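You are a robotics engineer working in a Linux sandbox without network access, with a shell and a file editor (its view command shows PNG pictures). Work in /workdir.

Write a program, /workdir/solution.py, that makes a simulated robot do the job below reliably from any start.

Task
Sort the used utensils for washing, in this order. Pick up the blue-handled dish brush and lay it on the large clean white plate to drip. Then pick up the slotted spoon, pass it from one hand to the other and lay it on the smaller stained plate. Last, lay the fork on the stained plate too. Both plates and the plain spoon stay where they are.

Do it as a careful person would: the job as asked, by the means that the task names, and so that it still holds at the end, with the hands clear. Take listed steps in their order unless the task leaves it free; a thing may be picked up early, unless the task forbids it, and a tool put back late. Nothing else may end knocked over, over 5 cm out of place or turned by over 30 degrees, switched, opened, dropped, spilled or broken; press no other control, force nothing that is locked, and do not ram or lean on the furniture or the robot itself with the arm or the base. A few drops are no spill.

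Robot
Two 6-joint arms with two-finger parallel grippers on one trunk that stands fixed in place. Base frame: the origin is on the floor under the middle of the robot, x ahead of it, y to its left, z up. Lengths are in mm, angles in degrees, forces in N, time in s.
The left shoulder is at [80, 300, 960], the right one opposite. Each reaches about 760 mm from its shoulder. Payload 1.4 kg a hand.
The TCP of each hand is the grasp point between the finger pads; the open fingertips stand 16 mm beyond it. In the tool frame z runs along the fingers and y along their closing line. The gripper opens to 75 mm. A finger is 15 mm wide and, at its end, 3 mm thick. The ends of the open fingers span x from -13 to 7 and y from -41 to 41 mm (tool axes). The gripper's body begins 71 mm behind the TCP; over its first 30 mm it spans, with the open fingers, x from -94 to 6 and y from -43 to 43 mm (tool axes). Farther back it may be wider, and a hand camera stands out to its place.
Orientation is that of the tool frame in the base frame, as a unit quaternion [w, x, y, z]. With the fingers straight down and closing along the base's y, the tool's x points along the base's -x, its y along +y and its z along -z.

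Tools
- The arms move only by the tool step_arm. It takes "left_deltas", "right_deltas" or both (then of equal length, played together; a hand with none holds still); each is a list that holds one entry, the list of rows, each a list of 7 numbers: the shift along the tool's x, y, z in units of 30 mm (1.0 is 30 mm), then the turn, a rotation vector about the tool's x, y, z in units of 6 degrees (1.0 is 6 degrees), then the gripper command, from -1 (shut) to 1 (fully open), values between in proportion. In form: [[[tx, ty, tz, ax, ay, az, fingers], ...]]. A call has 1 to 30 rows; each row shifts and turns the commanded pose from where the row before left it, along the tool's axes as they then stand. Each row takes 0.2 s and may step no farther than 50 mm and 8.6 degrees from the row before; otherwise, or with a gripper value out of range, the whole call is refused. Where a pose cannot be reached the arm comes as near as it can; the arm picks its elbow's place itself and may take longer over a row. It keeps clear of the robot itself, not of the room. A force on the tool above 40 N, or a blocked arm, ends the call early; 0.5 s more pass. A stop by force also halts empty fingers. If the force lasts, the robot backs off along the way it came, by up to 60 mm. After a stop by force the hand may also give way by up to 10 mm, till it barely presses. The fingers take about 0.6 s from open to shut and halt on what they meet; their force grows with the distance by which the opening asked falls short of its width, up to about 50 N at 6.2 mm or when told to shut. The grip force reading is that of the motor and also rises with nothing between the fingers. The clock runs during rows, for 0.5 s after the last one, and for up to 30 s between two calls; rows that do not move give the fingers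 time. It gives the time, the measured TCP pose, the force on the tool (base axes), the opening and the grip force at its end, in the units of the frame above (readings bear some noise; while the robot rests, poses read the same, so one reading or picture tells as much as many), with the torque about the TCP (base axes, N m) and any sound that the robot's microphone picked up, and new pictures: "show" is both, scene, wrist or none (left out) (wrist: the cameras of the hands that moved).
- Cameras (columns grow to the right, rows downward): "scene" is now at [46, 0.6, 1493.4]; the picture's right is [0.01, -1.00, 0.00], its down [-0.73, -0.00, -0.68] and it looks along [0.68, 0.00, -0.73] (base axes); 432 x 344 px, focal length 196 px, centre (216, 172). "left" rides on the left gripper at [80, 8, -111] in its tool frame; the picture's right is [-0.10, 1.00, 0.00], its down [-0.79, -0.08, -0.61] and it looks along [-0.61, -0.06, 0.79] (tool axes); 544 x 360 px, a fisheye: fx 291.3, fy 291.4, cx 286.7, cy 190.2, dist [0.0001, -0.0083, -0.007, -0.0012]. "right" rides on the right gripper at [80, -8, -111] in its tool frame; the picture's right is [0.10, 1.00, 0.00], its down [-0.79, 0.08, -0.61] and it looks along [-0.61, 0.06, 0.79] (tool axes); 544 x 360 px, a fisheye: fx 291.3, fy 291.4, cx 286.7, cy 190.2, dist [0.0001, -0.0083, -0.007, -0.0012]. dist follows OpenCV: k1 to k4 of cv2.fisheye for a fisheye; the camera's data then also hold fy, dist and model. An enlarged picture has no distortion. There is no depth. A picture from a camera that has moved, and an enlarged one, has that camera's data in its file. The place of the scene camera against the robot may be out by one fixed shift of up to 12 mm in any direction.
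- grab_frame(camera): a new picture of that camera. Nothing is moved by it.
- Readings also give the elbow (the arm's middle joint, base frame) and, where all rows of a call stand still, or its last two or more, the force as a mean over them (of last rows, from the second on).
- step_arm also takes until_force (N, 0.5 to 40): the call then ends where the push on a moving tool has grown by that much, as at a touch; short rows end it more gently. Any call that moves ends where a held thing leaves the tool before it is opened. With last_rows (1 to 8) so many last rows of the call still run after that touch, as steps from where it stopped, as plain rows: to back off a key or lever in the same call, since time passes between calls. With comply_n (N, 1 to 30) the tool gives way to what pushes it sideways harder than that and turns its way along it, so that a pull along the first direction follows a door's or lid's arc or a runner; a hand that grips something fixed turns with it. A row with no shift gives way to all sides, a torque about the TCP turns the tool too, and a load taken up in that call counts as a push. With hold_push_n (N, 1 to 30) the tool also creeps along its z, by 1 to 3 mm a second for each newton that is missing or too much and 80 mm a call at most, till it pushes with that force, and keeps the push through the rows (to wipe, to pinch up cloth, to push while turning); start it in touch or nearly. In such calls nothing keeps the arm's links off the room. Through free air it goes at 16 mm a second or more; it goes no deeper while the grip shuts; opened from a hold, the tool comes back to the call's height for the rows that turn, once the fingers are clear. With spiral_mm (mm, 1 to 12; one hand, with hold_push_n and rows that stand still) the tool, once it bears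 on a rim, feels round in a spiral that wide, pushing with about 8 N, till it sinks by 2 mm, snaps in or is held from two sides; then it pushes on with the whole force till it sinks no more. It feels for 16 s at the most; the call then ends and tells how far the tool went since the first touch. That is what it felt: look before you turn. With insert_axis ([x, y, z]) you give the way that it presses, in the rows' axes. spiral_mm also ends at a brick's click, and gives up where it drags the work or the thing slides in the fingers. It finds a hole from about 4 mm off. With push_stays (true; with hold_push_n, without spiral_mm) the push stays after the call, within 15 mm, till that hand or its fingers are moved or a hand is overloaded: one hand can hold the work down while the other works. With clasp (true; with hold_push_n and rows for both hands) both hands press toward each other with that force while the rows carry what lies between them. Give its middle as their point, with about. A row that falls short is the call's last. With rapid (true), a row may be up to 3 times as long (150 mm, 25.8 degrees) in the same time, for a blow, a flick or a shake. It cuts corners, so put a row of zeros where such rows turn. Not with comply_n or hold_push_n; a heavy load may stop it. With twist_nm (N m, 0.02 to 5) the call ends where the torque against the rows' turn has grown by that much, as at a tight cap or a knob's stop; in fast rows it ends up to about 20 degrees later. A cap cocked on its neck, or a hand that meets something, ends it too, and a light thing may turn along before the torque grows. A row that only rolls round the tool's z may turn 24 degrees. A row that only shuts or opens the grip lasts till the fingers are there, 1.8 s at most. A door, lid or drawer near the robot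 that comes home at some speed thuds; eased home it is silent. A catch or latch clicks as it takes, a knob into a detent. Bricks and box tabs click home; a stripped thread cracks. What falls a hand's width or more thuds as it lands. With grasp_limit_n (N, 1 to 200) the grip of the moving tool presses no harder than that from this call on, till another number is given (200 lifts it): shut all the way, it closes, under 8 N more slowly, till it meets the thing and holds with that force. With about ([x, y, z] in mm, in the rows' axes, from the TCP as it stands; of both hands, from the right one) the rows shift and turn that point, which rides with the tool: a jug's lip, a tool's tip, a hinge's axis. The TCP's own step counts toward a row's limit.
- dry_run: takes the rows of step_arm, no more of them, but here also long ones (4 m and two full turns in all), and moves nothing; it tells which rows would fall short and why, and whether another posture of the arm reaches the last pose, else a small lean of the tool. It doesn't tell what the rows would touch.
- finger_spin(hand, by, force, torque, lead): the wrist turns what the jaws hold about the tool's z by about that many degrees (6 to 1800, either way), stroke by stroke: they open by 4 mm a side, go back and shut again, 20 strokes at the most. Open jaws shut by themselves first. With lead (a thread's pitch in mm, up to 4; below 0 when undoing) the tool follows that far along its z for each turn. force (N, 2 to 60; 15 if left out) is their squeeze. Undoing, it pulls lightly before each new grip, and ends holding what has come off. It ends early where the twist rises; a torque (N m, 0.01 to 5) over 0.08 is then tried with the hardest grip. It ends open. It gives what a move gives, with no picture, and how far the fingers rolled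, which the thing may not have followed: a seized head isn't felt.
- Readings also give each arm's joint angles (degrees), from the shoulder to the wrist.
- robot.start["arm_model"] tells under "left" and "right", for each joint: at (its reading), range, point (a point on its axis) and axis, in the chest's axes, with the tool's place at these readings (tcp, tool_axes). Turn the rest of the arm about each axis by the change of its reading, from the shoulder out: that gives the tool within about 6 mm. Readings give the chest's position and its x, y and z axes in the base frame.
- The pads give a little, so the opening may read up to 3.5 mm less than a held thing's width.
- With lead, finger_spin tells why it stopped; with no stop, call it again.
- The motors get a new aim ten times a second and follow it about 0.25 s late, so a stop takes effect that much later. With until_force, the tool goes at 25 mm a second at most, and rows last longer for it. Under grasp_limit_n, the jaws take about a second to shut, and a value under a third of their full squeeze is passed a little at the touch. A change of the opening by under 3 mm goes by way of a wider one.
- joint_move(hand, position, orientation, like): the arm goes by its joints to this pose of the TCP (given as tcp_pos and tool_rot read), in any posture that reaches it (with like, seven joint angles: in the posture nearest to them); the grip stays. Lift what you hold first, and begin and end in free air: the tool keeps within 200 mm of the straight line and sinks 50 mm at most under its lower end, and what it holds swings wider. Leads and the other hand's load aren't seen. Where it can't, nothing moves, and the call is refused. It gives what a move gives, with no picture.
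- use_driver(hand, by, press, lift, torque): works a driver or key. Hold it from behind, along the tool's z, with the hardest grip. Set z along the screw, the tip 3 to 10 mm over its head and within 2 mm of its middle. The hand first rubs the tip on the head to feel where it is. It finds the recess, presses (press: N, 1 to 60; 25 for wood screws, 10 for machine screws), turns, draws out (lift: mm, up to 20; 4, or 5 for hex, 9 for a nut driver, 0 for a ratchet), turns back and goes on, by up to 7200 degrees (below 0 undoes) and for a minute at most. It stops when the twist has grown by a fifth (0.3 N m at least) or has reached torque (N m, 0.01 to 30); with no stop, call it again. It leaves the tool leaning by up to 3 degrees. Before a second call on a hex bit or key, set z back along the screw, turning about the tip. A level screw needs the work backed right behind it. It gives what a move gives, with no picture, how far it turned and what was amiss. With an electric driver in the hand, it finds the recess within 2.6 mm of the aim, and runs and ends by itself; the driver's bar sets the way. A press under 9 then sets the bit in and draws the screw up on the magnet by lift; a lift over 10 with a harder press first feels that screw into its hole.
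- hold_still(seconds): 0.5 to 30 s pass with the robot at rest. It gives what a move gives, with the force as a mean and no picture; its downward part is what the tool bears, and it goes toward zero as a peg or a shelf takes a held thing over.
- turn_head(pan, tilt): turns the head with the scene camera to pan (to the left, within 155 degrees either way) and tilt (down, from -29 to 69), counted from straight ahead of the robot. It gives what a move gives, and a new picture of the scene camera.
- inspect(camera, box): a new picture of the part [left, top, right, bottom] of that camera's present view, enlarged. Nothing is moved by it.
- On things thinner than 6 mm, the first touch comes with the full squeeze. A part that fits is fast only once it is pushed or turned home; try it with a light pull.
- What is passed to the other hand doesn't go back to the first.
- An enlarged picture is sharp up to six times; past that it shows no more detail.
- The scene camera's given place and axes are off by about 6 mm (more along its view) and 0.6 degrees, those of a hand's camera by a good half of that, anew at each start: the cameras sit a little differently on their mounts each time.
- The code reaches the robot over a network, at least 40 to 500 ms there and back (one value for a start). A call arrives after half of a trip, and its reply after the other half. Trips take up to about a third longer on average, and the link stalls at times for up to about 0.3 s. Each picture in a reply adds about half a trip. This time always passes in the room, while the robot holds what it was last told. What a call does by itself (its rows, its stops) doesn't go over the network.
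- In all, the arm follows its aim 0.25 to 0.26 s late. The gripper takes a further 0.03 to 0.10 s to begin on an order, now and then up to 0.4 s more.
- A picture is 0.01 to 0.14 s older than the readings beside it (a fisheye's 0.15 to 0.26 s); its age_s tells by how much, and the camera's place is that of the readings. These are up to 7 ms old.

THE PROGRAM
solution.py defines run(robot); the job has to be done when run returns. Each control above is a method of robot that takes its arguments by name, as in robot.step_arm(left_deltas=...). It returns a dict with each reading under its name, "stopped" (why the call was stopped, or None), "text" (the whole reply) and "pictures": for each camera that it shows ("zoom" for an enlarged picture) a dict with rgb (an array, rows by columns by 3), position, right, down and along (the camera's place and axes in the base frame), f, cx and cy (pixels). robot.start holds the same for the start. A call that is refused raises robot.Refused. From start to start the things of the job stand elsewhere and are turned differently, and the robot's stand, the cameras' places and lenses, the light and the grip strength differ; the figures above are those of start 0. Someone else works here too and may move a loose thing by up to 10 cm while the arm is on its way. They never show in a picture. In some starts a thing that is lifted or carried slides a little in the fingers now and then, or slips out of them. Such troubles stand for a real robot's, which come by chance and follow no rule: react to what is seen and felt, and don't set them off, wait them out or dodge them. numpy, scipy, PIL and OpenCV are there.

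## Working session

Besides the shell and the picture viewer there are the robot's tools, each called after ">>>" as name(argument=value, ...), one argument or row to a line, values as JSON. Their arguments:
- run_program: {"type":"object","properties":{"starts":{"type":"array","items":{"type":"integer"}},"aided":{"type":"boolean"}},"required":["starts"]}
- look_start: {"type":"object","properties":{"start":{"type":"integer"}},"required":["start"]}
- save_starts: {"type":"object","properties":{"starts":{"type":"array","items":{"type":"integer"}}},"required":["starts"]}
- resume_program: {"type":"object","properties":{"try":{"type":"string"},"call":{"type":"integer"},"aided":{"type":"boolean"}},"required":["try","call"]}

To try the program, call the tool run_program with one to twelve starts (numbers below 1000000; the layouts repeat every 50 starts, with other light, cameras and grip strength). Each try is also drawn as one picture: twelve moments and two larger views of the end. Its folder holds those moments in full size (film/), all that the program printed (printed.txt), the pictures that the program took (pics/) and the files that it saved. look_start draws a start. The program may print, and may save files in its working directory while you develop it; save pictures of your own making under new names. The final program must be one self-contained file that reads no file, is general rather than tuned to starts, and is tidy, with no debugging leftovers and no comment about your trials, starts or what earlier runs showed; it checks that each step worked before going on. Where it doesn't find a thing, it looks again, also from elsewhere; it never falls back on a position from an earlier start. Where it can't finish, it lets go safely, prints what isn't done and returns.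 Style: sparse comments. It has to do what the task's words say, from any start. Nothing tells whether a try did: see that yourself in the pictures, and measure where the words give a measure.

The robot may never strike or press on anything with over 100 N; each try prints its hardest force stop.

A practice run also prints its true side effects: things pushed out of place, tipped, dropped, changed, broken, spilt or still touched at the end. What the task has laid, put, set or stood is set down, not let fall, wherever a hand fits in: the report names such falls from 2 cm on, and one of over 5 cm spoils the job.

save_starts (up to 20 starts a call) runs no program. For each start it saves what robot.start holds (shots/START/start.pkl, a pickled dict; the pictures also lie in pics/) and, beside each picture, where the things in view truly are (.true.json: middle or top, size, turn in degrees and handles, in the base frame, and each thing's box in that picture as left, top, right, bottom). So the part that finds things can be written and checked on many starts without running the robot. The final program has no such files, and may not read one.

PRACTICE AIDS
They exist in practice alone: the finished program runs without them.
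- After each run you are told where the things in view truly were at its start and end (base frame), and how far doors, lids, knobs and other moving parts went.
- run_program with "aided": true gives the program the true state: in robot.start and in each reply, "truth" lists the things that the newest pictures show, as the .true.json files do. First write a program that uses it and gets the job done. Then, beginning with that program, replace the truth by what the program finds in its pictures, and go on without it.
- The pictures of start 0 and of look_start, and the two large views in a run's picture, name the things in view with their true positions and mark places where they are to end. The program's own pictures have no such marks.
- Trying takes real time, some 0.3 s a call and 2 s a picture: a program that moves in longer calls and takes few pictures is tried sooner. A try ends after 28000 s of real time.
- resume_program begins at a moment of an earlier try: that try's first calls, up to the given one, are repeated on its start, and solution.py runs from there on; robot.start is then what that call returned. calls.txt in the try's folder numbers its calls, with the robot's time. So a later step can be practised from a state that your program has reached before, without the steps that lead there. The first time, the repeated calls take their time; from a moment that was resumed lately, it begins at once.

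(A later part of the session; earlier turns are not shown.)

```bash
cd /workdir; cat src/a_geom.py src/b_vision.py
```

```text
"""Sorts the used utensils: the brush onto the clean plate, then the slotted spoon (passed
from the right hand to the left) and the fork onto the stained plate.

Lengths are in mm, angles in degrees, poses are 4 x 4 matrices in the base frame.
"""
from contextlib import suppress
from dataclasses import dataclass
from functools import cached_property
from itertools import product

import cv2
import numpy as np
from scipy.spatial import cKDTree
from scipy.spatial.transform import Rotation

SIDES = ("left", "right")
SIGN = {"left": -1, "right": 1}
OTHER = {"left": "right", "right": "left"}


# ---------------------------------------------------------------- geometry

def turn(axis, angle):
    a = np.radians(angle)
    i, j = {"x": (1, 2), "y": (2, 0), "z": (0, 1)}[axis]
    T = np.broadcast_to(np.eye(4), np.shape(a) + (4, 4)).copy()
    T[..., i, i] = T[..., j, j] = np.cos(a)
    T[..., j, i] = np.sin(a)
    T[..., i, j] = -np.sin(a)
    return T


def shift(x=0.0, y=0.0, z=0.0):
    xyz = np.stack(np.broadcast_arrays(x, y, z), -1)
    T = np.broadcast_to(np.eye(4), xyz.shape[:-1] + (4, 4)).copy()
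    T[..., :3, 3] = xyz
    return T


def nudge(rotvec, offset):
    T = shift(*offset)
    T[:3, :3] = Rotation.from_rotvec(rotvec, degrees=True).as_matrix()
    return T


def inverse(T):
    return np.linalg.inv(T)


def apply(T, points):
    return np.atleast_2d(points) @ np.swapaxes(T[..., :3, :3], -1, -2) + T[..., None, :3, 3]


def rotvec(T):
    return Rotation.from_matrix(T[..., :3, :3]).as_rotvec(degrees=True)


def heading(T):
    return np.degrees(np.arctan2(T[..., 1, 0], T[..., 0, 0]))


def rolling(T):
    return np.degrees(np.arctan2(T[..., 2, 1], T[..., 2, 2]))


def norm(v):
    return np.linalg.norm(v, axis=-1)


def grid(*axes):
    return np.stack(np.meshgrid(*axes, indexing="ij"), -1).reshape(-1, len(axes)).astype(float)


def pointing(yaw, lean):
    """Fingers down, their tips leaning toward the direction yaw."""
    return turn("z", yaw) @ turn("y", 180 - lean)


# ---------------------------------------------------------------- the arms

JOINT_LOW = np.array([-148, -88, 30, -88, 2, -118])
JOINT_HIGH = np.array([173, 118, 175, 88, 178, 118])
WRIST_TO_TCP = np.array([44, 0, 166.3])
UPPER_ARM, FOREARM, ELBOW_BEND = 264, np.hypot(245, 60), np.degrees(np.arctan2(60, 245))
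FINGERTIP = np.array([4.0, 0.0, 16.0])
FINGER = np.array([[6, 0, 16], [6, 3, 15], [-3.5, 3, 14], [6, 5, 3], [-11, 5, 3], [6, 8, -12],
                   [-19, 8, -15], [6, 18, -37], [-40, 10, -42], [6, 30, -62], [-90, 10, -62]])


def shoulder(side):
    return np.array([60, -300 * SIGN[side], 960.0])


def links(side, q):
    s, q = SIGN[side], np.moveaxis(q, -1, 0)
    base = shift(*shoulder(side)) @ turn("z", s * q[0]) @ shift(20)
    elbow = base @ turn("y", q[1]) @ shift(z=UPPER_ARM)
    pitch = elbow @ turn("y", q[2] - 90) @ shift(245, 0, 60)
    wrist = pitch @ turn("y", q[3]) @ shift(74)
    tool = wrist @ turn("z", s * (90 - q[4])) @ turn("x", s * q[5]) @ turn("y", 90)
    return base, elbow, pitch, wrist, tool @ shift(*WRIST_TO_TCP)


def forward(side, q):
    return links(side, q)[-1]


def joints(side, T):
    """Inverse kinematics; a pose beyond reach gives the stretched arm."""
    s = SIGN[side]
    w = T[..., :3, 3] - T[..., :3, :3] @ WRIST_TO_TCP - shoulder(side)
    azimuth = np.degrees(np.arctan2(w[..., 1], w[..., 0]))
    M = turn("z", -azimuth) @ T @ turn("y", -90)
    yaw = np.degrees(np.arcsin(np.clip(M[..., 1, 0], -1, 1)))
    pitch = np.degrees(np.arctan2(-M[..., 2, 0], M[..., 0, 0]))
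    M = turn("z", -yaw) @ turn("y", -pitch) @ M
    roll = np.degrees(np.arctan2(M[..., 2, 1], M[..., 1, 1]))
    r = norm(w[..., :2]) - 20 - 74 * np.cos(np.radians(pitch))
    z = w[..., 2] + 74 * np.sin(np.radians(pitch))
    cosine = (r * r + z * z - UPPER_ARM ** 2 - FOREARM ** 2) / (2 * UPPER_ARM * FOREARM)
    bend = np.arccos(np.clip(cosine, -1, 1))
    lift = np.degrees(np.arctan2(r, z)
                      - np.arctan2(FOREARM * np.sin(bend), UPPER_ARM + FOREARM * np.cos(bend)))
    elbow = np.degrees(bend) + ELBOW_BEND
    wrist = pitch - lift - elbow + 90
    return np.stack([s * azimuth, lift, elbow, wrist, 90 - s * yaw, s * roll], -1)


def joint_margin(q):
    return np.minimum(q - JOINT_LOW, JOINT_HIGH - q).min(-1)


def hand_points(opening):
    """Points on the outside of the fingers, the gripper's body and the camera (tool frame)."""
    finger = FINGER + [0, opening / 2, 0]
    body = grid([-94, 6], [-43, 43], [-71, -101])
    camera = grid([64, 96], [-22, 22], [-127, -95])
    return np.vstack([finger, finger * [1, -1, 1], body, camera])


# ---------------------------------------------------------------- the things

@dataclass
class Plate:
    name: str
    radius: float
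    rim_height: float
    profile: tuple

    def height(self, r):
        return np.interp(r, *self.profile, right=0)


class Utensil:
    """A chain of elliptic sections along x, as it lies on a flat surface.

    Each section: station, height of its middle, half width, half thickness, and how far
    the thing reaches below that middle.
    """

    def __init__(self, name, sections, balance, blue=False, rolls=(0, 180)):
        self.name, self.balance, self.blue, self.rolls = name, balance, blue, rolls
        self.sections = np.array(sections, float)
        self.ends = self.sections[[0, -1], 0]

    def at(self, s):
        return [np.interp(s, self.sections[:, 0], column) for column in self.sections.T[1:]]

    def stations(self, count):
        s = np.linspace(*self.ends, 400)
        arc = np.r_[0, np.cumsum(np.hypot(np.diff(s), np.diff(self.at(s)[1])))]
        return np.interp(np.linspace(0, arc[-1], count), arc, s)

    def spine(self, s):
        return np.stack([s, np.zeros_like(s), self.at(s)[0]], -1)

    @cached_property
    def hull(self):
        s = self.stations(25)
        _, w, t, below = self.at(s)
        o = np.zeros_like(s)
        offsets = ([o, w, o], [o, -w, o], [o, o, t], [o, o, -below])
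        return np.vstack([self.spine(s) + np.transpose(d) for d in offsets])

    def outline(self, eyes, count):
        """The closed silhouette as seen from each of the eyes (own frame)."""
        s = self.stations(count)
        s = np.r_[s, s[-2:0:-1]]
        loop = spine = np.float32(self.spine(s))
        radii = np.float32(np.c_[0 * s, np.transpose(self.at(s)[1:3])])
        for _ in range(2):
            along = np.roll(loop, -1, -2) - np.roll(loop, 1, -2)
            normal = np.cross(np.float32(eyes[:, None]) - spine, along) * radii
            loop = spine + radii * normal / (norm(normal)[..., None] + 1e-6)
        return loop


CLEAN_PLATE = Plate("large plate", 134, 24, ([0, 70, 88, 134], [7, 7, 17, 25]))
STAINED_PLATE = Plate("stained plate", 99.3, 19, ([0, 50, 75, 100], [7, 7, 12, 20]))
PLATES = (CLEAN_PLATE, STAINED_PLATE)

BRUSH = Utensil("dish brush", [
    (-125, 8, 0, 1, 2), (-123, 8, 6, 4, 4), (-114, 8, 11.5, 7, 7), (-78, 11, 12.5, 7, 8),
    (-39, 16, 12, 8.5, 8.5), (1, 24, 9, 7.5, 7.5), (38, 31, 8, 5.5, 6.5), (70, 32, 9.5, 7, 6),
    (80, 30, 12.5, 6, 8), (88, 30, 19, 9, 29), (97, 29, 20, 7, 29), (105, 28, 20.5, 6, 28),
    (114, 28, 18.5, 6, 28), (121, 27, 14, 6, 27), (126, 26, 0, 5, 20)],
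    balance=10, blue=True, rolls=(0, 70, -70, 180))
SPOON = Utensil("slotted spoon", [
    (-94, 2, 0, 1, 1), (-92, 2, 4.5, 1.5, 1.5), (-85, 2, 8.5, 2, 2), (-75, 2.5, 11, 2, 2),
    (-59, 3, 8, 2, 2), (-39, 4, 7.5, 2, 2), (-10, 6, 5, 1, 2), (15, 6.5, 3.6, 2, 2),
    (35, 5.5, 6.5, 0.5, 2), (39, 6, 15, 1, 4), (48, 8, 21, 1, 8), (64, 11, 24, 1, 10),
    (78, 14, 20.5, 1, 8), (88, 16, 13.5, 1, 5), (93, 17, 5, 1, 2), (94, 17, 0, 1, 1)], balance=5)
FORK = Utensil("fork", [
    (-85, 2, 0, 1, 1), (-83, 2, 4, 1.5, 1.5), (-75, 3, 6.5, 2, 2), (-55, 6, 6, 2, 2),
    (-20, 10, 3.6, 2, 2), (6, 13, 2, 1, 2), (17, 12, 2.4, 1, 2), (27, 10, 3.5, 2, 2),
    (35, 6, 10, 1.5, 1.5), (48, 3, 11.5, 1.2, 3), (62, 6, 11, 1, 1), (75, 12, 10, 1, 1),
    (85, 18.5, 8.5, 0.7, 0.7), (85.5, 19, 0, 0, 0)], balance=0)


# ---------------------------------------------------------------- pictures

def project(lens, points):
    """Pixels of points given in the camera's own axes."""
    x, y, z = np.moveaxis(points, -1, 0)
    if lens.get("model") == "fisheye":
        r = np.hypot(x, y) + 1e-9
        angle = np.minimum(np.arctan2(r, z), 1.4)
        scale = angle * np.polyval([*lens["dist"][::-1], 1], angle ** 2) / r
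    else:
        scale = 1 / np.maximum(z, 1)
    return np.stack([lens["cx"] + lens["f"] * scale * x, lens["cy"] + lens["f"] * scale * y], -1)


def outward(loop):
    """Unit normals of closed pixel loops."""
    along = np.roll(loop, -1, -2) - np.roll(loop, 1, -2)
    normal = np.stack([along[..., 1], -along[..., 0]], -1) / (norm(along)[..., None] + 1e-9)
    sense = np.sign(((loop - loop.mean(-2, keepdims=True)) * normal).sum((-1, -2), keepdims=True))
    return normal * sense


def gradients(image, blur):
    image = cv2.GaussianBlur(image, (0, 0), blur)
    return [cv2.Sobel(image, cv2.CV_32F, d, 1 - d) / 8 for d in (1, 0)]


class View:
    """A picture, the pose of its camera and a mask of what the robot hides in it."""

    BINS = 12

    def __init__(self, camera, picture, pose):
        self.camera, self.lens, self.pose = camera, picture, pose
        self.rgb = picture["rgb"].astype(np.float32)
        self.size = np.array(self.rgb.shape[1::-1])
        self.hidden = np.zeros(self.rgb.shape[:2], np.uint8)
        self.hidden_weight = 0.15
        self._edges = {}

    def pixels(self, points):
        return project(self.lens, apply(inverse(self.pose), points))

    def scale(self, point):
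        return self.lens["f"] / norm(point - self.pose[:3, 3])

    def hide(self, points):
        local = apply(inverse(self.pose), points)
        local = local[local[:, 2] > 20]
        if len(local) > 2:
            corners = np.clip(project(self.lens, local), -5000, 5000).astype(np.int32)
            cv2.fillConvexPoly(self.hidden, cv2.convexHull(corners), 1)

    def lookup(self, uv):
        """Row, column and visibility of pixel positions."""
        rounded = np.rint(uv).astype(int)
        inside = np.clip(rounded, 2, self.size - 3)
        u, v = inside[..., 0], inside[..., 1]
        return v, u, (inside == rounded).all(-1) & (self.hidden[v, u] == 0)

    @cached_property
    def china(self):
        """Brightness in which the warm white of the plates stands out from the steel."""
        return cv2.GaussianBlur(self.rgb @ np.float32([1.5, 0.5, -1]), (0, 0), 0.8)

    def edges(self, blue, slack):
        """Edge strength (0 to 1) for each direction, spread over slack pixels."""
        if (blue, slack) in self._edges:
            return self._edges[blue, slack]
        if slack:
            disc = cv2.getStructuringElement(cv2.MORPH_ELLIPSE, (2 * slack + 1,) * 2)
            maps = np.array([cv2.GaussianBlur(cv2.dilate(m, disc), (0, 0), 0.5 * slack)
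                             for m in self.edges(blue, 0)])
        else:
            if blue:
                share = (self.rgb[..., 2] - self.rgb[..., 0]) / (self.rgb[..., 2] + 25)
                image = 150 * np.clip(share - np.median(share) - 0.06, 0, 0.25)
            else:
                image = self.rgb.mean(-1)
            (gx, gy), soft = gradients(image, 0.7), np.hypot(*gradients(image, 3))
            power = np.maximum(np.hypot(gx, gy) - soft, 0) ** 2
            direction = np.arctan2(gy, gx)
            strength = power / (power + (2 if blue else 4) ** 2)
            maps = np.array([strength * np.cos(direction - np.float32(k * np.pi / self.BINS)) ** 8
                             for k in range(self.BINS)])
        self._edges[blue, slack] = maps
        return maps

    def support(self, loops, blue, slack, band):
        """For each point of the pixel loops: how well an outer edge runs there, and if it shows."""
        normal = outward(loops)
        angle = np.arctan2(normal[..., 1], normal[..., 0])
        k = np.rint(angle * self.BINS / np.pi).astype(int) % self.BINS
        v, u, seen = self.lookup(loops)
        value = self.edges(blue, slack)[k, v, u]
        v, u, _ = self.lookup(loops + normal * band)
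        return value - 0.6 * self.edges(blue, 0)[k, v, u], seen

    def falls(self, image, uv, normal, distance):
        """By how much the image falls across each pixel position; 0 where it is hidden."""
        (v, u, seen), (v2, u2, _) = (self.lookup(uv + d * normal) for d in (-distance, distance))
        return (image[v, u] - image[v2, u2]) * seen

    def step_edges(self, image, uv, normal, reach):
        """Where the image falls most steeply along each normal, and by how much."""
        steps = np.arange(-reach - 1.5, reach + 1.6, 0.5)
        line = (uv[:, None] + steps[:, None] * normal[:, None]).astype(np.float32)
        values = cv2.remap(image, line[..., 0], line[..., 1], cv2.INTER_LINEAR)
        fall = values[:, :-4] - values[:, 4:]
        rows, k = np.arange(len(uv)), fall[:, 1:-1].argmax(1) + 1
        a, b, c = (fall[rows, k + d] for d in (-1, 0, 1))
        offset = steps[k + 2] + 0.25 * np.clip((a - c) / (a - 2 * b + c - 1e-6), -1, 1)
        peak = (b >= a) & (b >= c) & self.lookup(line)[2].all(1)
        return uv + offset[:, None] * normal, b * peak


UNSEEN = 0.25


def match(thing, poses, view, slack, count):
    """Edge support of the thing's silhouette at each pose, weak stretches counting most."""
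    to_camera = inverse(view.pose) @ poses
    eyes = -np.einsum("hji,hj->hi", to_camera[:, :3, :3], to_camera[:, :3, 3])
    loops = project(view.lens, apply(to_camera, thing.outline(eyes, count)))
    scale = view.scale(np.median(poses[:, :3, 3], 0))
    value, seen = view.support(loops, thing.blue, max(1, round(slack * scale)),
                               (4 + slack) * scale + 1)
    value, seen = (np.roll(a, count // 8, 1).reshape(len(poses), 8, -1) for a in (value, seen))
    share = np.where(seen, 1, view.hidden_weight)
    stretches = (np.where(seen, value, UNSEEN) * share).sum(2) / share.sum(2)
    return 1 - np.sqrt(np.average((1 - stretches) ** 2, 1, share.sum(2)))


def climb(score, seeds, spread, slacks=(4, 2.5, 1.5, 0.8)):
    """Coarse-to-fine random search from the seeds; gives the best parameters and score."""
    rng = np.random.default_rng(0)
    values = np.concatenate([score(part, slacks[0], 21)
                             for part in np.array_split(seeds, len(seeds) // 8000 + 1)])
    best = seeds[np.argsort(-values)[:60]]
    for slack, keep in zip(slacks, (60, 24, 8, 4)):
        best = best[:keep]
        for _ in range(3):
            steps = rng.normal(size=(len(best), 24, len(spread))) * spread * slack / slacks[0]
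            steps[:, 0] = 0
            trials = best[:, None] + steps
            values = score(trials.reshape(-1, len(spread)), slack, 41).reshape(len(best), -1)
            best, values = trials[np.arange(len(best)), values.argmax(1)], values.max(1)
        best = best[np.argsort(-values)]
    return best[0], values.max()


# ---------------------------------------------------------------- self-calibration

MOUNT = {"left": nudge([-28.45, -31.36, 91.76], [80, 7.9, -111]),
         "right": nudge([-30.57, -27.71, 81.11], [80, -7.9, -111])}
USUAL_JOINTS = np.array([10, 30, 70, 60, 90, 0])
FINGER_OUTLINE = np.array([[-13, 0, -1], [-11, 0, 4], [-7, 0, 9.5], [-3.5, 0, 14], [1, 0, 15],
                           [6, 0.3, 15.7], [6, 1.6, 16.1], [6, 2.8, 15], [6, 3.9, 10],
                           [6, 5.1, 4], [6, 6.3, -2], [6, 7.5, -8], [6, 8.3, -12]])


def jacobian(function, x):
    value = function(x)
    return np.array([function(x + d) - value for d in np.eye(len(x)) * 1e-3]).T * 1e3


class Calibration:
    """A Kalman filter over the errors of the joints and cameras, the counter's height and the
    plates, fed with the plates' rims and the fingertips as the cameras see them."""

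    def __init__(self):
        blocks = {"scene": [0.7] * 3 + [8] * 3, "counter": [15]}
        for plate in PLATES:
            blocks[plate.name] = [10, 10, 0.6, 0.6]
        for side in SIDES:
            blocks[side, "offset"] = [1.2, 2.2, 2.2, 2.2, 2.2, 2.2]
            blocks[side, "slope"] = [0.5] * 6
            blocks[side, "play"] = [0.15, 0.2, 0.2, 0.3, 0.3, 0.3]
            blocks[side, "mount"] = [0.4] * 3 + [3, 3, 4.5]
        self.sigma = np.concatenate(list(blocks.values()))
        ends = np.cumsum([len(block) for block in blocks.values()])
        self.index = dict(zip(blocks, np.split(np.arange(ends[-1]), ends[:-1])))
        self.x, self.P = np.zeros(ends[-1]), np.diag(self.sigma ** 2)
        self.x[self.index["counter"]] = 870
        self.last_joints = {}
        for side in SIDES:
            usual = forward(side, USUAL_JOINTS)
            self.update(lambda x: (self.hand(side, usual, x) - usual)[:3, 3] / 8)

    @property
    def counter(self):
        return self.x[self.index["counter"][0]]

    def centre(self, plate):
        return self.x[self.index[plate.name][:2]]

    def save(self):
        return self.x.copy(), self.P.copy()

    def restore(self, saved):
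        self.x, self.P = (part.copy() for part in saved)

    def reset(self, plate, centre):
        i = self.index[plate.name]
        self.x[i] = [*centre, 0, 0]
        self.P[i], self.P[:, i] = 0, 0
        self.P[i, i] = self.sigma[i] ** 2

    def joint_error(self, side, q, x=None):
        x = self.x if x is None else x
        offset, slope, play = (x[self.index[side, k]] for k in ("offset", "slope", "play"))
        return offset + slope * (q - USUAL_JOINTS) / 30 + play

    def hand(self, side, reading, x=None):
        """Where the hand truly is at that reading."""
        q = joints(side, reading)
        return forward(side, q + self.joint_error(side, q, x))

    def aim(self, side, pose):
        """The joint readings at which the hand is truly at that pose."""
        q = joints(side, pose)
        return q - self.joint_error(side, q - self.joint_error(side, q))

    def mount(self, side, x=None):
        error = (self.x if x is None else x)[self.index[side, "mount"]]
        return MOUNT[side] @ nudge(error[:3], error[3:])

    def camera(self, camera, reading, x=None):
        """The true camera pose, from the pose read for the head's camera or for the hand."""
        if camera in SIDES:
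            return self.hand(camera, reading, x) @ self.mount(camera, x)
        error = (self.x if x is None else x)[self.index["scene"]]
        return reading @ nudge(error[:3], error[3:])

    def rim(self, plate, x=None):
        x = self.x if x is None else x
        cx, cy, a, b = x[self.index[plate.name]]
        angle = np.linspace(0, 2 * np.pi, 72, endpoint=False)
        r = plate.radius + a * np.cos(2 * angle) + b * np.sin(2 * angle)
        z = x[self.index["counter"]] + plate.rim_height + 0 * r
        return np.c_[cx + r * np.cos(angle), cy + r * np.sin(angle), z]

    def moved(self, side, reading):
        """Lets the joints' play change with the way that the arm has gone."""
        q = joints(side, reading)
        way = norm(q - self.last_joints.get(side, q))
        self.last_joints[side] = q
        i, kept = self.index[side, "play"], (0.3 + 0.7 * np.exp(-way / 3)) * np.exp(-way / 40)
        self.x[i] *= kept
        self.P[i] *= kept
        self.P[:, i] *= kept
        self.P[i, i] += (1 - kept ** 2) * self.sigma[i] ** 2

    def solve(self, residual, x, robust=np.inf):
        """One robust Gauss-Newton step from x; gives the new state and its covariance."""
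        r, J = residual(x), jacobian(residual, x)
        information, step = np.linalg.inv(self.P), np.zeros(len(x))
        for _ in range(6):
            weighted = J.T / (1 + ((r + J @ step) / robust) ** 2)
            P = np.linalg.inv(information + weighted @ J)
            step = P @ (information @ (self.x - x) - weighted @ r)
        return x + step, P

    def update(self, residual):
        self.x, self.P = self.solve(residual, self.x)

    def plausible(self, x):
        return (x - self.x) @ np.linalg.solve(self.P, x - self.x) < 45

    def fit_edges(self, view, image, curves, normals, least_fall, noise):
        """Fits the pixel curves(x) to the image's edges; true if enough of them were found."""
        uv, x = curves(self.x), self.x
        draws = np.random.default_rng(0).multivariate_normal(0 * x, 2 * self.P, 12000)
        ways = draws @ jacobian(lambda y: curves(y).ravel(), x).T
        guesses = uv + ways.reshape(len(draws), -1, 2)
        falls = view.falls(image, guesses, normals(uv), 2.5)
        uv = guesses[np.clip(falls / (3 * least_fall), -0.5, 1).sum(1).argmax()]
        for reach in (8, 6, 4, 3, 2):
            normal = normals(uv)
            found, fall = view.step_edges(image, uv, normal, reach)
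            good = fall > least_fall
            if good.sum() < 14:
                return False
            x, P = self.solve(lambda y: ((curves(y) - found) * normal).sum(1)[good] / noise, x,
                              robust=0.4 * reach / noise)
            uv = curves(x)
        close = good & (abs(((uv - found) * normal).sum(1)) < 1.2)
        if close.sum() < max(14, 0.45 * view.lookup(uv)[2].sum()) or not self.plausible(x):
            return False
        self.x, self.P = x, P
        return True

    def feel_counter(self, side, reading, opening):
        def residual(x):
            lowest = apply(self.hand(side, reading, x), hand_points(opening))[:, 2].min()
            return (lowest - x[self.index["counter"]]) / 1.5

        self.update(residual)

    def see_rims(self, view, reading, plates):
        def curves(x):
            rims = np.vstack([self.rim(plate, x) for plate in plates])
            return project(view.lens, apply(inverse(self.camera(view.camera, reading, x)), rims))

        def normals(uv):
            return outward(uv.reshape(len(plates), -1, 2)).reshape(-1, 2)

        return self.fit_edges(view, view.china, curves, normals, 5, 1.2)

    def see_fingers(self, view, opening):
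        finger = FINGER_OUTLINE + [0, opening / 2, 0]
        outline = np.vstack([finger, finger * [1, -1, 1]])

        def curves(x):
            return project(view.lens, apply(inverse(self.mount(view.camera, x)), outline))[used]

        whole = project(view.lens, apply(inverse(self.mount(view.camera)), outline))
        used = np.tile(np.r_[False, [True] * (len(finger) - 2), False], 2)
        normal = outward(whole.reshape(2, -1, 2)).reshape(-1, 2)[used]
        darkness = -cv2.GaussianBlur(np.minimum(view.rgb.mean(-1), 130), (0, 0), 1)
        return self.fit_edges(view, darkness, curves, lambda uv: normal, 15, 1.5)
```

```bash
cd /workdir; cat src/c_robot.py src/d_world.py
```

```text
# ---------------------------------------------------------------- moving and looking

class Setback(Exception):
    """A step did not work out; the thing has to be looked for again."""


PARKED = np.array([-65, 0, 85, 80, 90, 0.0])
NO_LOAD = np.zeros((0, 3))
BALL = grid([-1, 0, 1], [-1, 0, 1], [-1, 0, 1])
BALL = BALL / np.maximum(norm(BALL), 1)[:, None]


class Body:
    """The robot, with moves and pictures in calibrated coordinates."""

    def __init__(self, robot):
        self.robot, self.state = robot, robot.start
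        self.calibration = Calibration()
        self.command = {side: self.reading(side) for side in SIDES}
        self.opening = {side: 75.0 for side in SIDES}
        self.load = {side: NO_LOAD for side in SIDES}
        self.lens = dict(robot.start["pictures"])

    def reading(self, side):
        w, x, y, z = self.state[side + "_tool_rot"]
        T = shift(*self.state[side + "_tcp_pos"])
        T[:3, :3] = Rotation.from_quat([x, y, z, w]).as_matrix()
        return T

    def hand(self, side):
        return self.calibration.hand(side, self.reading(side))

    def width(self, side):
        return self.state[side + "_width"]

    def margin(self, side, poses):
        return joint_margin(self.calibration.aim(side, poses))

    def play(self, paths, rest=2):
        """Plays the commanded poses of one or both hands, then rests for some rows."""
        count = max(len(path) for path in paths.values()) + rest
        poses = {side: [*path, *[path[-1]] * (count - len(path))] for side, path in paths.items()}
        for first in range(0, count, 30):
            arguments = {}
            for side, path in poses.items():
                part = np.array([self.command[side], *path[first:first + 30]])
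                steps = inverse(part[:-1]) @ part[1:]
                fingers = np.full(len(steps), np.clip(self.opening[side] / 37.5 - 1, -1, 1))
                rows = np.c_[steps[:, :3, 3] / 30, rotvec(steps) / 6, fingers]
                arguments[side + "_deltas"] = [rows.tolist()]
            self.state = self.robot.step_arm(**arguments)
            for side, path in poses.items():
                self.calibration.moved(side, self.reading(side))
                short = self.state["stopped"] or side + " hand out of reach" in self.state["text"]
                self.command[side] = self.reading(side) if short else path[:first + 30][-1]
            if self.state["stopped"]:
                raise Setback(self.state["stopped"])

    def route(self, side, goal, pace):
        """Commanded poses from here to the goal joints; the shoulder makes up for any dip."""
        points = np.vstack([hand_points(20), self.load[side]])
        for count in range(2, 100):
            angles = np.linspace(joints(side, self.command[side]), goal, count)
            path = forward(side, angles)
            for _ in range(2):
                low = apply(path, points)[..., 2].min(1)
                dip = np.maximum(np.linspace(low[0], low[-1], count) - low, 0)
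                angles[:, 1] -= np.degrees(dip / norm(path[:, :2, 3] - shoulder(side)[:2]))
                path = forward(side, angles)
            steps = inverse(path[:-1]) @ path[1:]
            if norm(steps[:, :3, 3]).max() <= pace and norm(rotvec(steps)).max() <= pace / 5:
                break
        return path[1:]

    def move(self, goals, pace=30):
        self.play({side: self.route(side, self.calibration.aim(side, goal), pace)
                   for side, goal in goals.items()})

    def push(self, side, offset, pace=10, rest=2):
        """Shifts the commanded pose by an offset in the base frame."""
        count = int(norm(offset) / pace) + 1
        parts = np.outer(offset, np.arange(1, count + 1) / count)
        self.play({side: shift(*parts) @ self.command[side]}, rest)

    def settle(self, side, goal, tolerance=2.5, axes=(1, 1, 1)):
        """Works against the joints' friction till the hand is at the goal."""
        for _ in range(5):
            error = (goal - self.hand(side))[:3, 3] * axes
            if norm(error) < tolerance:
                return
            self.push(side, error * min(0.8, 5 / norm(error)))

    def lower(self, side, gap, beyond, force):
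        """Feels down for a touch expected gap mm below; true if the hand was held up.

        Friction alone can hold a joint for some steps, so a halt counts only with a force.
        """
        expected = self.reading(side)[2, 3] - gap
        if gap > 8:
            self.push(side, np.array([0, 0, 6 - gap]), pace=6, rest=1)
        heights = [self.reading(side)[2, 3]]
        while heights[-1] > expected - beyond and len(heights) < 20:
            self.push(side, np.array([0, 0, -3.5]), rest=1)
            heights.append(self.reading(side)[2, 3])
            needed = min(force + max(heights[-1] - expected, 0) / 1.5, 7.5)
            steps = 2 if self.state[side + "_ft_force"][2] > needed else 6
            if len(heights) > steps and heights[-1 - steps] - heights[-1] < 3:
                return True
        return False

    def fingers(self, side, opening):
        self.opening[side] = opening
        self.play({side: [self.command[side]]}, rest=4)

    def raised(self, side, pose, rise):
        """The pose that much higher, drawn in where the reach demands it."""
        inward = shoulder(side)[:2] - pose[:2, 3]
        back = np.arange(0, 120, 3.0)
        goals = shift(*np.outer(inward / norm(inward), back), rise) @ pose
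        return goals[np.argmax(np.minimum(self.margin(side, goals), 1.5) - 1e-3 * back)]

    def underside(self, side):
        return apply(self.hand(side), np.vstack([hand_points(self.width(side)), self.load[side]]))

    def rise(self, side, height, pace):
        """Lifts the hand till nothing of it or its load is lower than that over the counter."""
        def missing():
            return self.calibration.counter + height - self.underside(side)[:, 2].min()

        if missing() > 3:
            self.move({side: self.raised(side, self.hand(side), missing())}, pace)
        if missing() > 6:
            self.push(side, np.array([0, 0, min(missing(), 10)]))

    def park(self, *sides):
        for side in sides:
            self.rise(side, 70, 20)
        self.play({side: self.route(side, PARKED, 38) for side in sides})

    def turn_head(self, pan, tilt):
        self.state = self.robot.turn_head(pan=pan, tilt=tilt)
        self.lens["scene"] = self.state["pictures"]["scene"]

    def camera_reading(self, camera):
        if camera in SIDES:
            return self.reading(camera)
        lens = self.lens["scene"]
        T = shift(*lens["position"])
        T[:3, :3] = np.c_[lens["right"], lens["down"], lens["along"]]
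        return T

    def hide_hand(self, view, side):
        hand, half = self.hand(side), self.width(side) / 2
        finger = hand_points(2 * half)[:len(FINGER)]
        for sign, part in product((1, -1), (finger[:7], finger[5:])):
            points = np.vstack([part, part * [1, 0, 1] + [0, half, 0]]) * [1, sign, 1]
            view.hide(apply(hand, (points[:, None] + 3 * BALL).reshape(-1, 3)))
        view.hide(apply(hand, grid([-98, 10], [-50, 50], [-60, -101])))

    def hide_arm(self, view, side):
        hand = self.hand(side)
        palm, foot, camera = apply(hand, np.array([[-44, 0, -90], [-44, 0, -111], [80, 0, -111]]))
        chain = [T[:3, 3] for T in links(side, joints(side, hand))[:4]] + [palm]
        for a, b, radius in [*zip(chain, chain[1:], (55, 55, 65, 42)), (foot, camera, 22)]:
            view.hide(np.vstack([a + radius * BALL, b + radius * BALL]))

    def view(self, camera, picture):
        view = View(camera, picture, self.calibration.camera(camera, self.camera_reading(camera)))
        for side in SIDES:
            self.hide_hand(view, side)
            if side != camera:
                self.hide_arm(view, side)
        return view

    def frame(self, camera):
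        return self.view(camera, self.robot.grab_frame(camera=camera)["pictures"][camera])

    def close_up(self, camera, points, border=0.12):
        """An enlarged view of the points, or None where the camera doesn't face them."""
        lens = self.lens[camera]
        size = np.array(lens["rgb"].shape[1::-1])
        pose = self.calibration.camera(camera, self.camera_reading(camera))
        uv = project(lens, apply(inverse(pose), points))
        extra = border * np.ptp(uv, axis=0).max() + 2
        low, high = np.clip(uv.min(0) - extra, 0, size), np.clip(uv.max(0) + extra, 0, size)
        if (high - low).min() < 12:
            return None
        box = [int(b) for b in (*low, *high)]
        return self.view(camera, self.robot.inspect(camera=camera, box=box)["pictures"]["zoom"])


# ---------------------------------------------------------------- what lies where

WORK_X, WORK_Y = (290, 770), (-640, 610)
STRIPS = ((-640, -200), (-380, 60), (-140, 300), (170, 610))
HEAD_TILT = 50
FOUND, SURE = 0.42, 0.6


class World:
    def __init__(self, body):
        self.body, self.calibration = body, body.calibration
        self.poses = {}

    def ground(self, xy):
        height = np.zeros(xy.shape[:-1])
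        for plate in PLATES:
            height = np.maximum(height, plate.height(norm(xy - self.calibration.centre(plate))))
        return self.calibration.counter + height

    def resting(self, thing, places):
        """Poses of the thing at rest on counter or plates, for rows of x, y, yaw and roll."""
        flat = shift(places[:, 0], places[:, 1]) @ turn("z", places[:, 2])
        rolled = turn("x", places[:, 3])
        hull = apply(flat @ rolled, thing.hull)
        gap = (self.ground(hull[..., :2]) - hull[..., 2]).astype(np.float32)
        arm = np.float32(thing.hull[:, 0] - thing.balance)
        low, high = np.full(len(gap), -0.3, np.float32), np.full(len(gap), 0.3, np.float32)
        for _ in range(8):
            slope = (low + high) / 2
            lifted = gap - slope[:, None] * arm
            ahead = arm[lifted.argmax(1)] > 0
            low, high = np.where(ahead, slope, low), np.where(ahead, high, slope)
        z = lifted.max(1) - slope * thing.balance
        return shift(z=z) @ flat @ turn("y", -np.degrees(np.arctan(slope))) @ rolled

    def region(self, x_range, y_range):
        return grid(x_range, y_range, [self.calibration.counter + 10])

    def find_plate(self, plate, x_range=WORK_X, y_range=WORK_Y):
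        """Searches a part of the counter for a rim of the plate's size; true if one is found."""
        view = self.body.close_up("scene", self.region(x_range, y_range), 0)
        if view is None:
            return False
        rim = self.calibration.rim(plate) - [*self.calibration.centre(plate), 0]
        centres = grid(np.arange(*x_range, 4), np.arange(*y_range, 4), [0])
        loops = view.pixels(centres[:, None] + rim[::2])
        distance = max(2, 4 * view.scale(centres.mean(0) + rim[0]))
        votes = np.clip(view.falls(view.china, loops, outward(loops), distance) / 20, -1, 1).sum(1)
        saved = self.calibration.save()
        for _ in range(3):
            centre = centres[votes.argmax()]
            self.calibration.reset(plate, centre[:2])
            if self.see_plate(plate):
                return True
            votes[norm(centres - centre) < 25] = -np.inf
        self.calibration.restore(saved)
        return False

    def see_plate(self, plate, camera="scene"):
        view = self.body.close_up(camera, self.calibration.rim(plate))
        reading = self.body.camera_reading(camera)
        return view is not None and self.calibration.see_rims(view, reading, [plate])

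    def follow_plate(self, plate, *sides):
        """Looks at the plate again; true if it has been moved, with what lies on it."""
        if any(self.see_plate(plate, camera) for camera in ("scene", *sides)):
            return False
        before = self.calibration.centre(plate)
        around = before[:, None] + np.array([-1, 1]) * (plate.radius + 70)
        if not (self.find_plate(plate, *around) or self.find_plate(plate)):
            raise Setback(f"the {plate.name} is not to be seen")
        way = self.calibration.centre(plate) - before
        log("plate refound", plate.name, way)
        for thing, pose in self.poses.items():
            if norm(pose[:2, 3] - before) < plate.radius:
                self.poses[thing] = shift(*way) @ pose
        return norm(way) > 6

    def side_of(self, plate):
        leftmost = max(PLATES, key=lambda other: self.calibration.centre(other)[1])
        return "left" if plate is leftmost else "right"

    def see_fingers(self, side):
        """Corrects the place of the hand's camera by the open fingers."""
        tips = apply(self.body.hand(side), grid([-14, 8], [-48, 48], [-12, 16]))
        view = self.body.close_up(side, tips)
        view.hidden[:] = 0
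        return self.calibration.see_fingers(view, self.body.width(side))

    def orient(self, side):
        """Corrects the arm's calibration by the rims that its camera sees."""
        view = self.body.frame(side)
        plates = [plate for plate in PLATES
                  if view.lookup(view.pixels(self.calibration.rim(plate)))[2].sum() > 14]
        if plates:
            self.calibration.see_rims(view, self.body.reading(side), plates)

    def scan(self, thing, view, spots, yaws, rolls):
        """The best fit of the thing at rest near any of the spots, as score and pose."""
        def score(places, slack, count):
            upturned = 0.03 * (abs(places[:, 3]) > 30)
            return match(thing, self.resting(thing, places), view, slack, count) - upturned

        for other, pose in self.poses.items():
            if other is not thing:
                for part in np.array_split(other.hull.reshape(4, -1, 3), 8, axis=1):
                    view.hide(apply(pose, part.reshape(-1, 3)))
        middle = np.c_[spots, self.ground(spots) + thing.at(0)[0]]
        v, u, seen = view.lookup(view.pixels(middle))
        slack = max(2, round(5 * view.scale(middle.mean(0))))
        busy = view.edges(thing.blue, slack).max(0)[v, u] > 0.35
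        spots = spots[np.where(seen, busy, view.hidden_weight < 1)]
        if not len(spots):
            return 0.0, None
        turns = grid(yaws, rolls)
        seeds = np.c_[np.repeat(spots, len(turns), 0), np.tile(turns, (len(spots), 1))]
        place, value = climb(score, seeds, np.array([3, 3, 2.5, 4 * (len(rolls) > 1)]))
        return value, self.resting(thing, place[None])[0]

    def scan_near(self, thing, view, pose, reach, twist):
        steps = np.arange(-reach, reach + 1, 5)
        yaws = heading(pose) + np.arange(-twist, twist + 1, 5)
        return self.scan(thing, view, pose[:2, 3] + grid(steps, steps), yaws, [rolling(pose)])

    def confirm(self, thing, pose, reach=15, twist=10):
        """Fits the thing in a close-up from the head, near the pose."""
        around = apply(pose, thing.hull)[:, None] + grid([-reach, reach], [-reach, reach], [0])
        view = self.body.close_up("scene", around.reshape(-1, 3))
        if view is None:
            return 0.0, None
        view.hidden_weight = 1
        return self.scan_near(thing, view, pose, reach, twist)

    def search(self, thing, rolls):
        """Searches the work area strip by strip."""
        best = (0.0, None)
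        for strip in STRIPS:
            view = self.body.close_up("scene", self.region(WORK_X, strip), 0)
            if view is None:
                continue
            view.hidden_weight = 1
            spots = grid(np.arange(*WORK_X, 6), np.arange(*strip, 6))
            value, pose = self.scan(thing, view, spots, np.arange(0, 360, 6), rolls)
            if value > FOUND - 0.1:
                closer, pose = self.confirm(thing, pose)
                best = max(best, ((value + closer) / 2, pose), key=lambda fit: fit[0])
        return best

    def find(self, thing, rolls=(0,)):
        """Looks where the thing was last, then everywhere, then with the head turned."""
        fit, last = (0.0, None), self.poses.pop(thing, None)
        if last is not None:
            fit = self.confirm(thing, last)
        if fit[0] < SURE:
            fit = max(fit, self.search(thing, rolls), key=lambda f: f[0])
        for pan in (20, -20):
            if fit[0] < FOUND:
                self.body.turn_head(pan, HEAD_TILT + 5)
                fit = self.search(thing, thing.rolls)
                self.body.turn_head(0, HEAD_TILT)
        log("find", thing.name, fit[0], fit[1] is not None and rolling(fit[1]))
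        if fit[0] < FOUND:
            raise Setback(f"the {thing.name} is not to be seen")
        self.poses[thing] = fit[1]

    def follow(self, thing, side, reach, twist):
        """Fits the thing in the hand's view, where it has to be about as it was thought."""
        before = self.poses[thing]
        value, pose = self.scan_near(thing, self.body.frame(side), before, reach, twist)
        log("follow", thing.name, value, pose is not None and (pose - before)[:3, 3], pose is not None and heading(pose) - heading(before))
        if value < FOUND or norm(apply(pose - before, thing.hull)).max() > 20:
            raise Setback(f"the {thing.name} is no longer where it was")
        self.poses[thing] = pose

    def lies_on(self, thing, plate):
        spine = apply(self.poses[thing], thing.spine(np.array([*thing.ends, thing.balance])))
        r = norm(spine[:, :2] - self.calibration.centre(plate))
        log("lies_on", thing.name, r)
        return r[:2].max() < plate.radius + 25 and r[2] < plate.radius / 2

    def in_air(self, thing, pose, view, pivot, spread):
        """The pose of a held thing: the one expected, unless the view shows it at one nearby.

        spread tells how far it may be off, in three shifts and three turns about the pivot.
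        """
        def poses(p):
            return (pose @ shift(*(pivot + p[:, :3]).T) @ turn("z", p[:, 5]) @ turn("y", p[:, 4])
                    @ turn("x", p[:, 3]) @ shift(*-pivot))

        def score(p, slack, count):
            return match(thing, poses(p), view, slack, count) - 0.006 * ((p / spread) ** 2).sum(1)

        if view is None:
            return pose
        seeds = np.random.default_rng(0).normal(size=(8000, 6)) * spread * 1.3
        best, value = climb(score, seeds, np.minimum(spread, 3))
        log("in_air", thing.name, value, best)
        return poses(best[None])[0] if value > FOUND else pose
```

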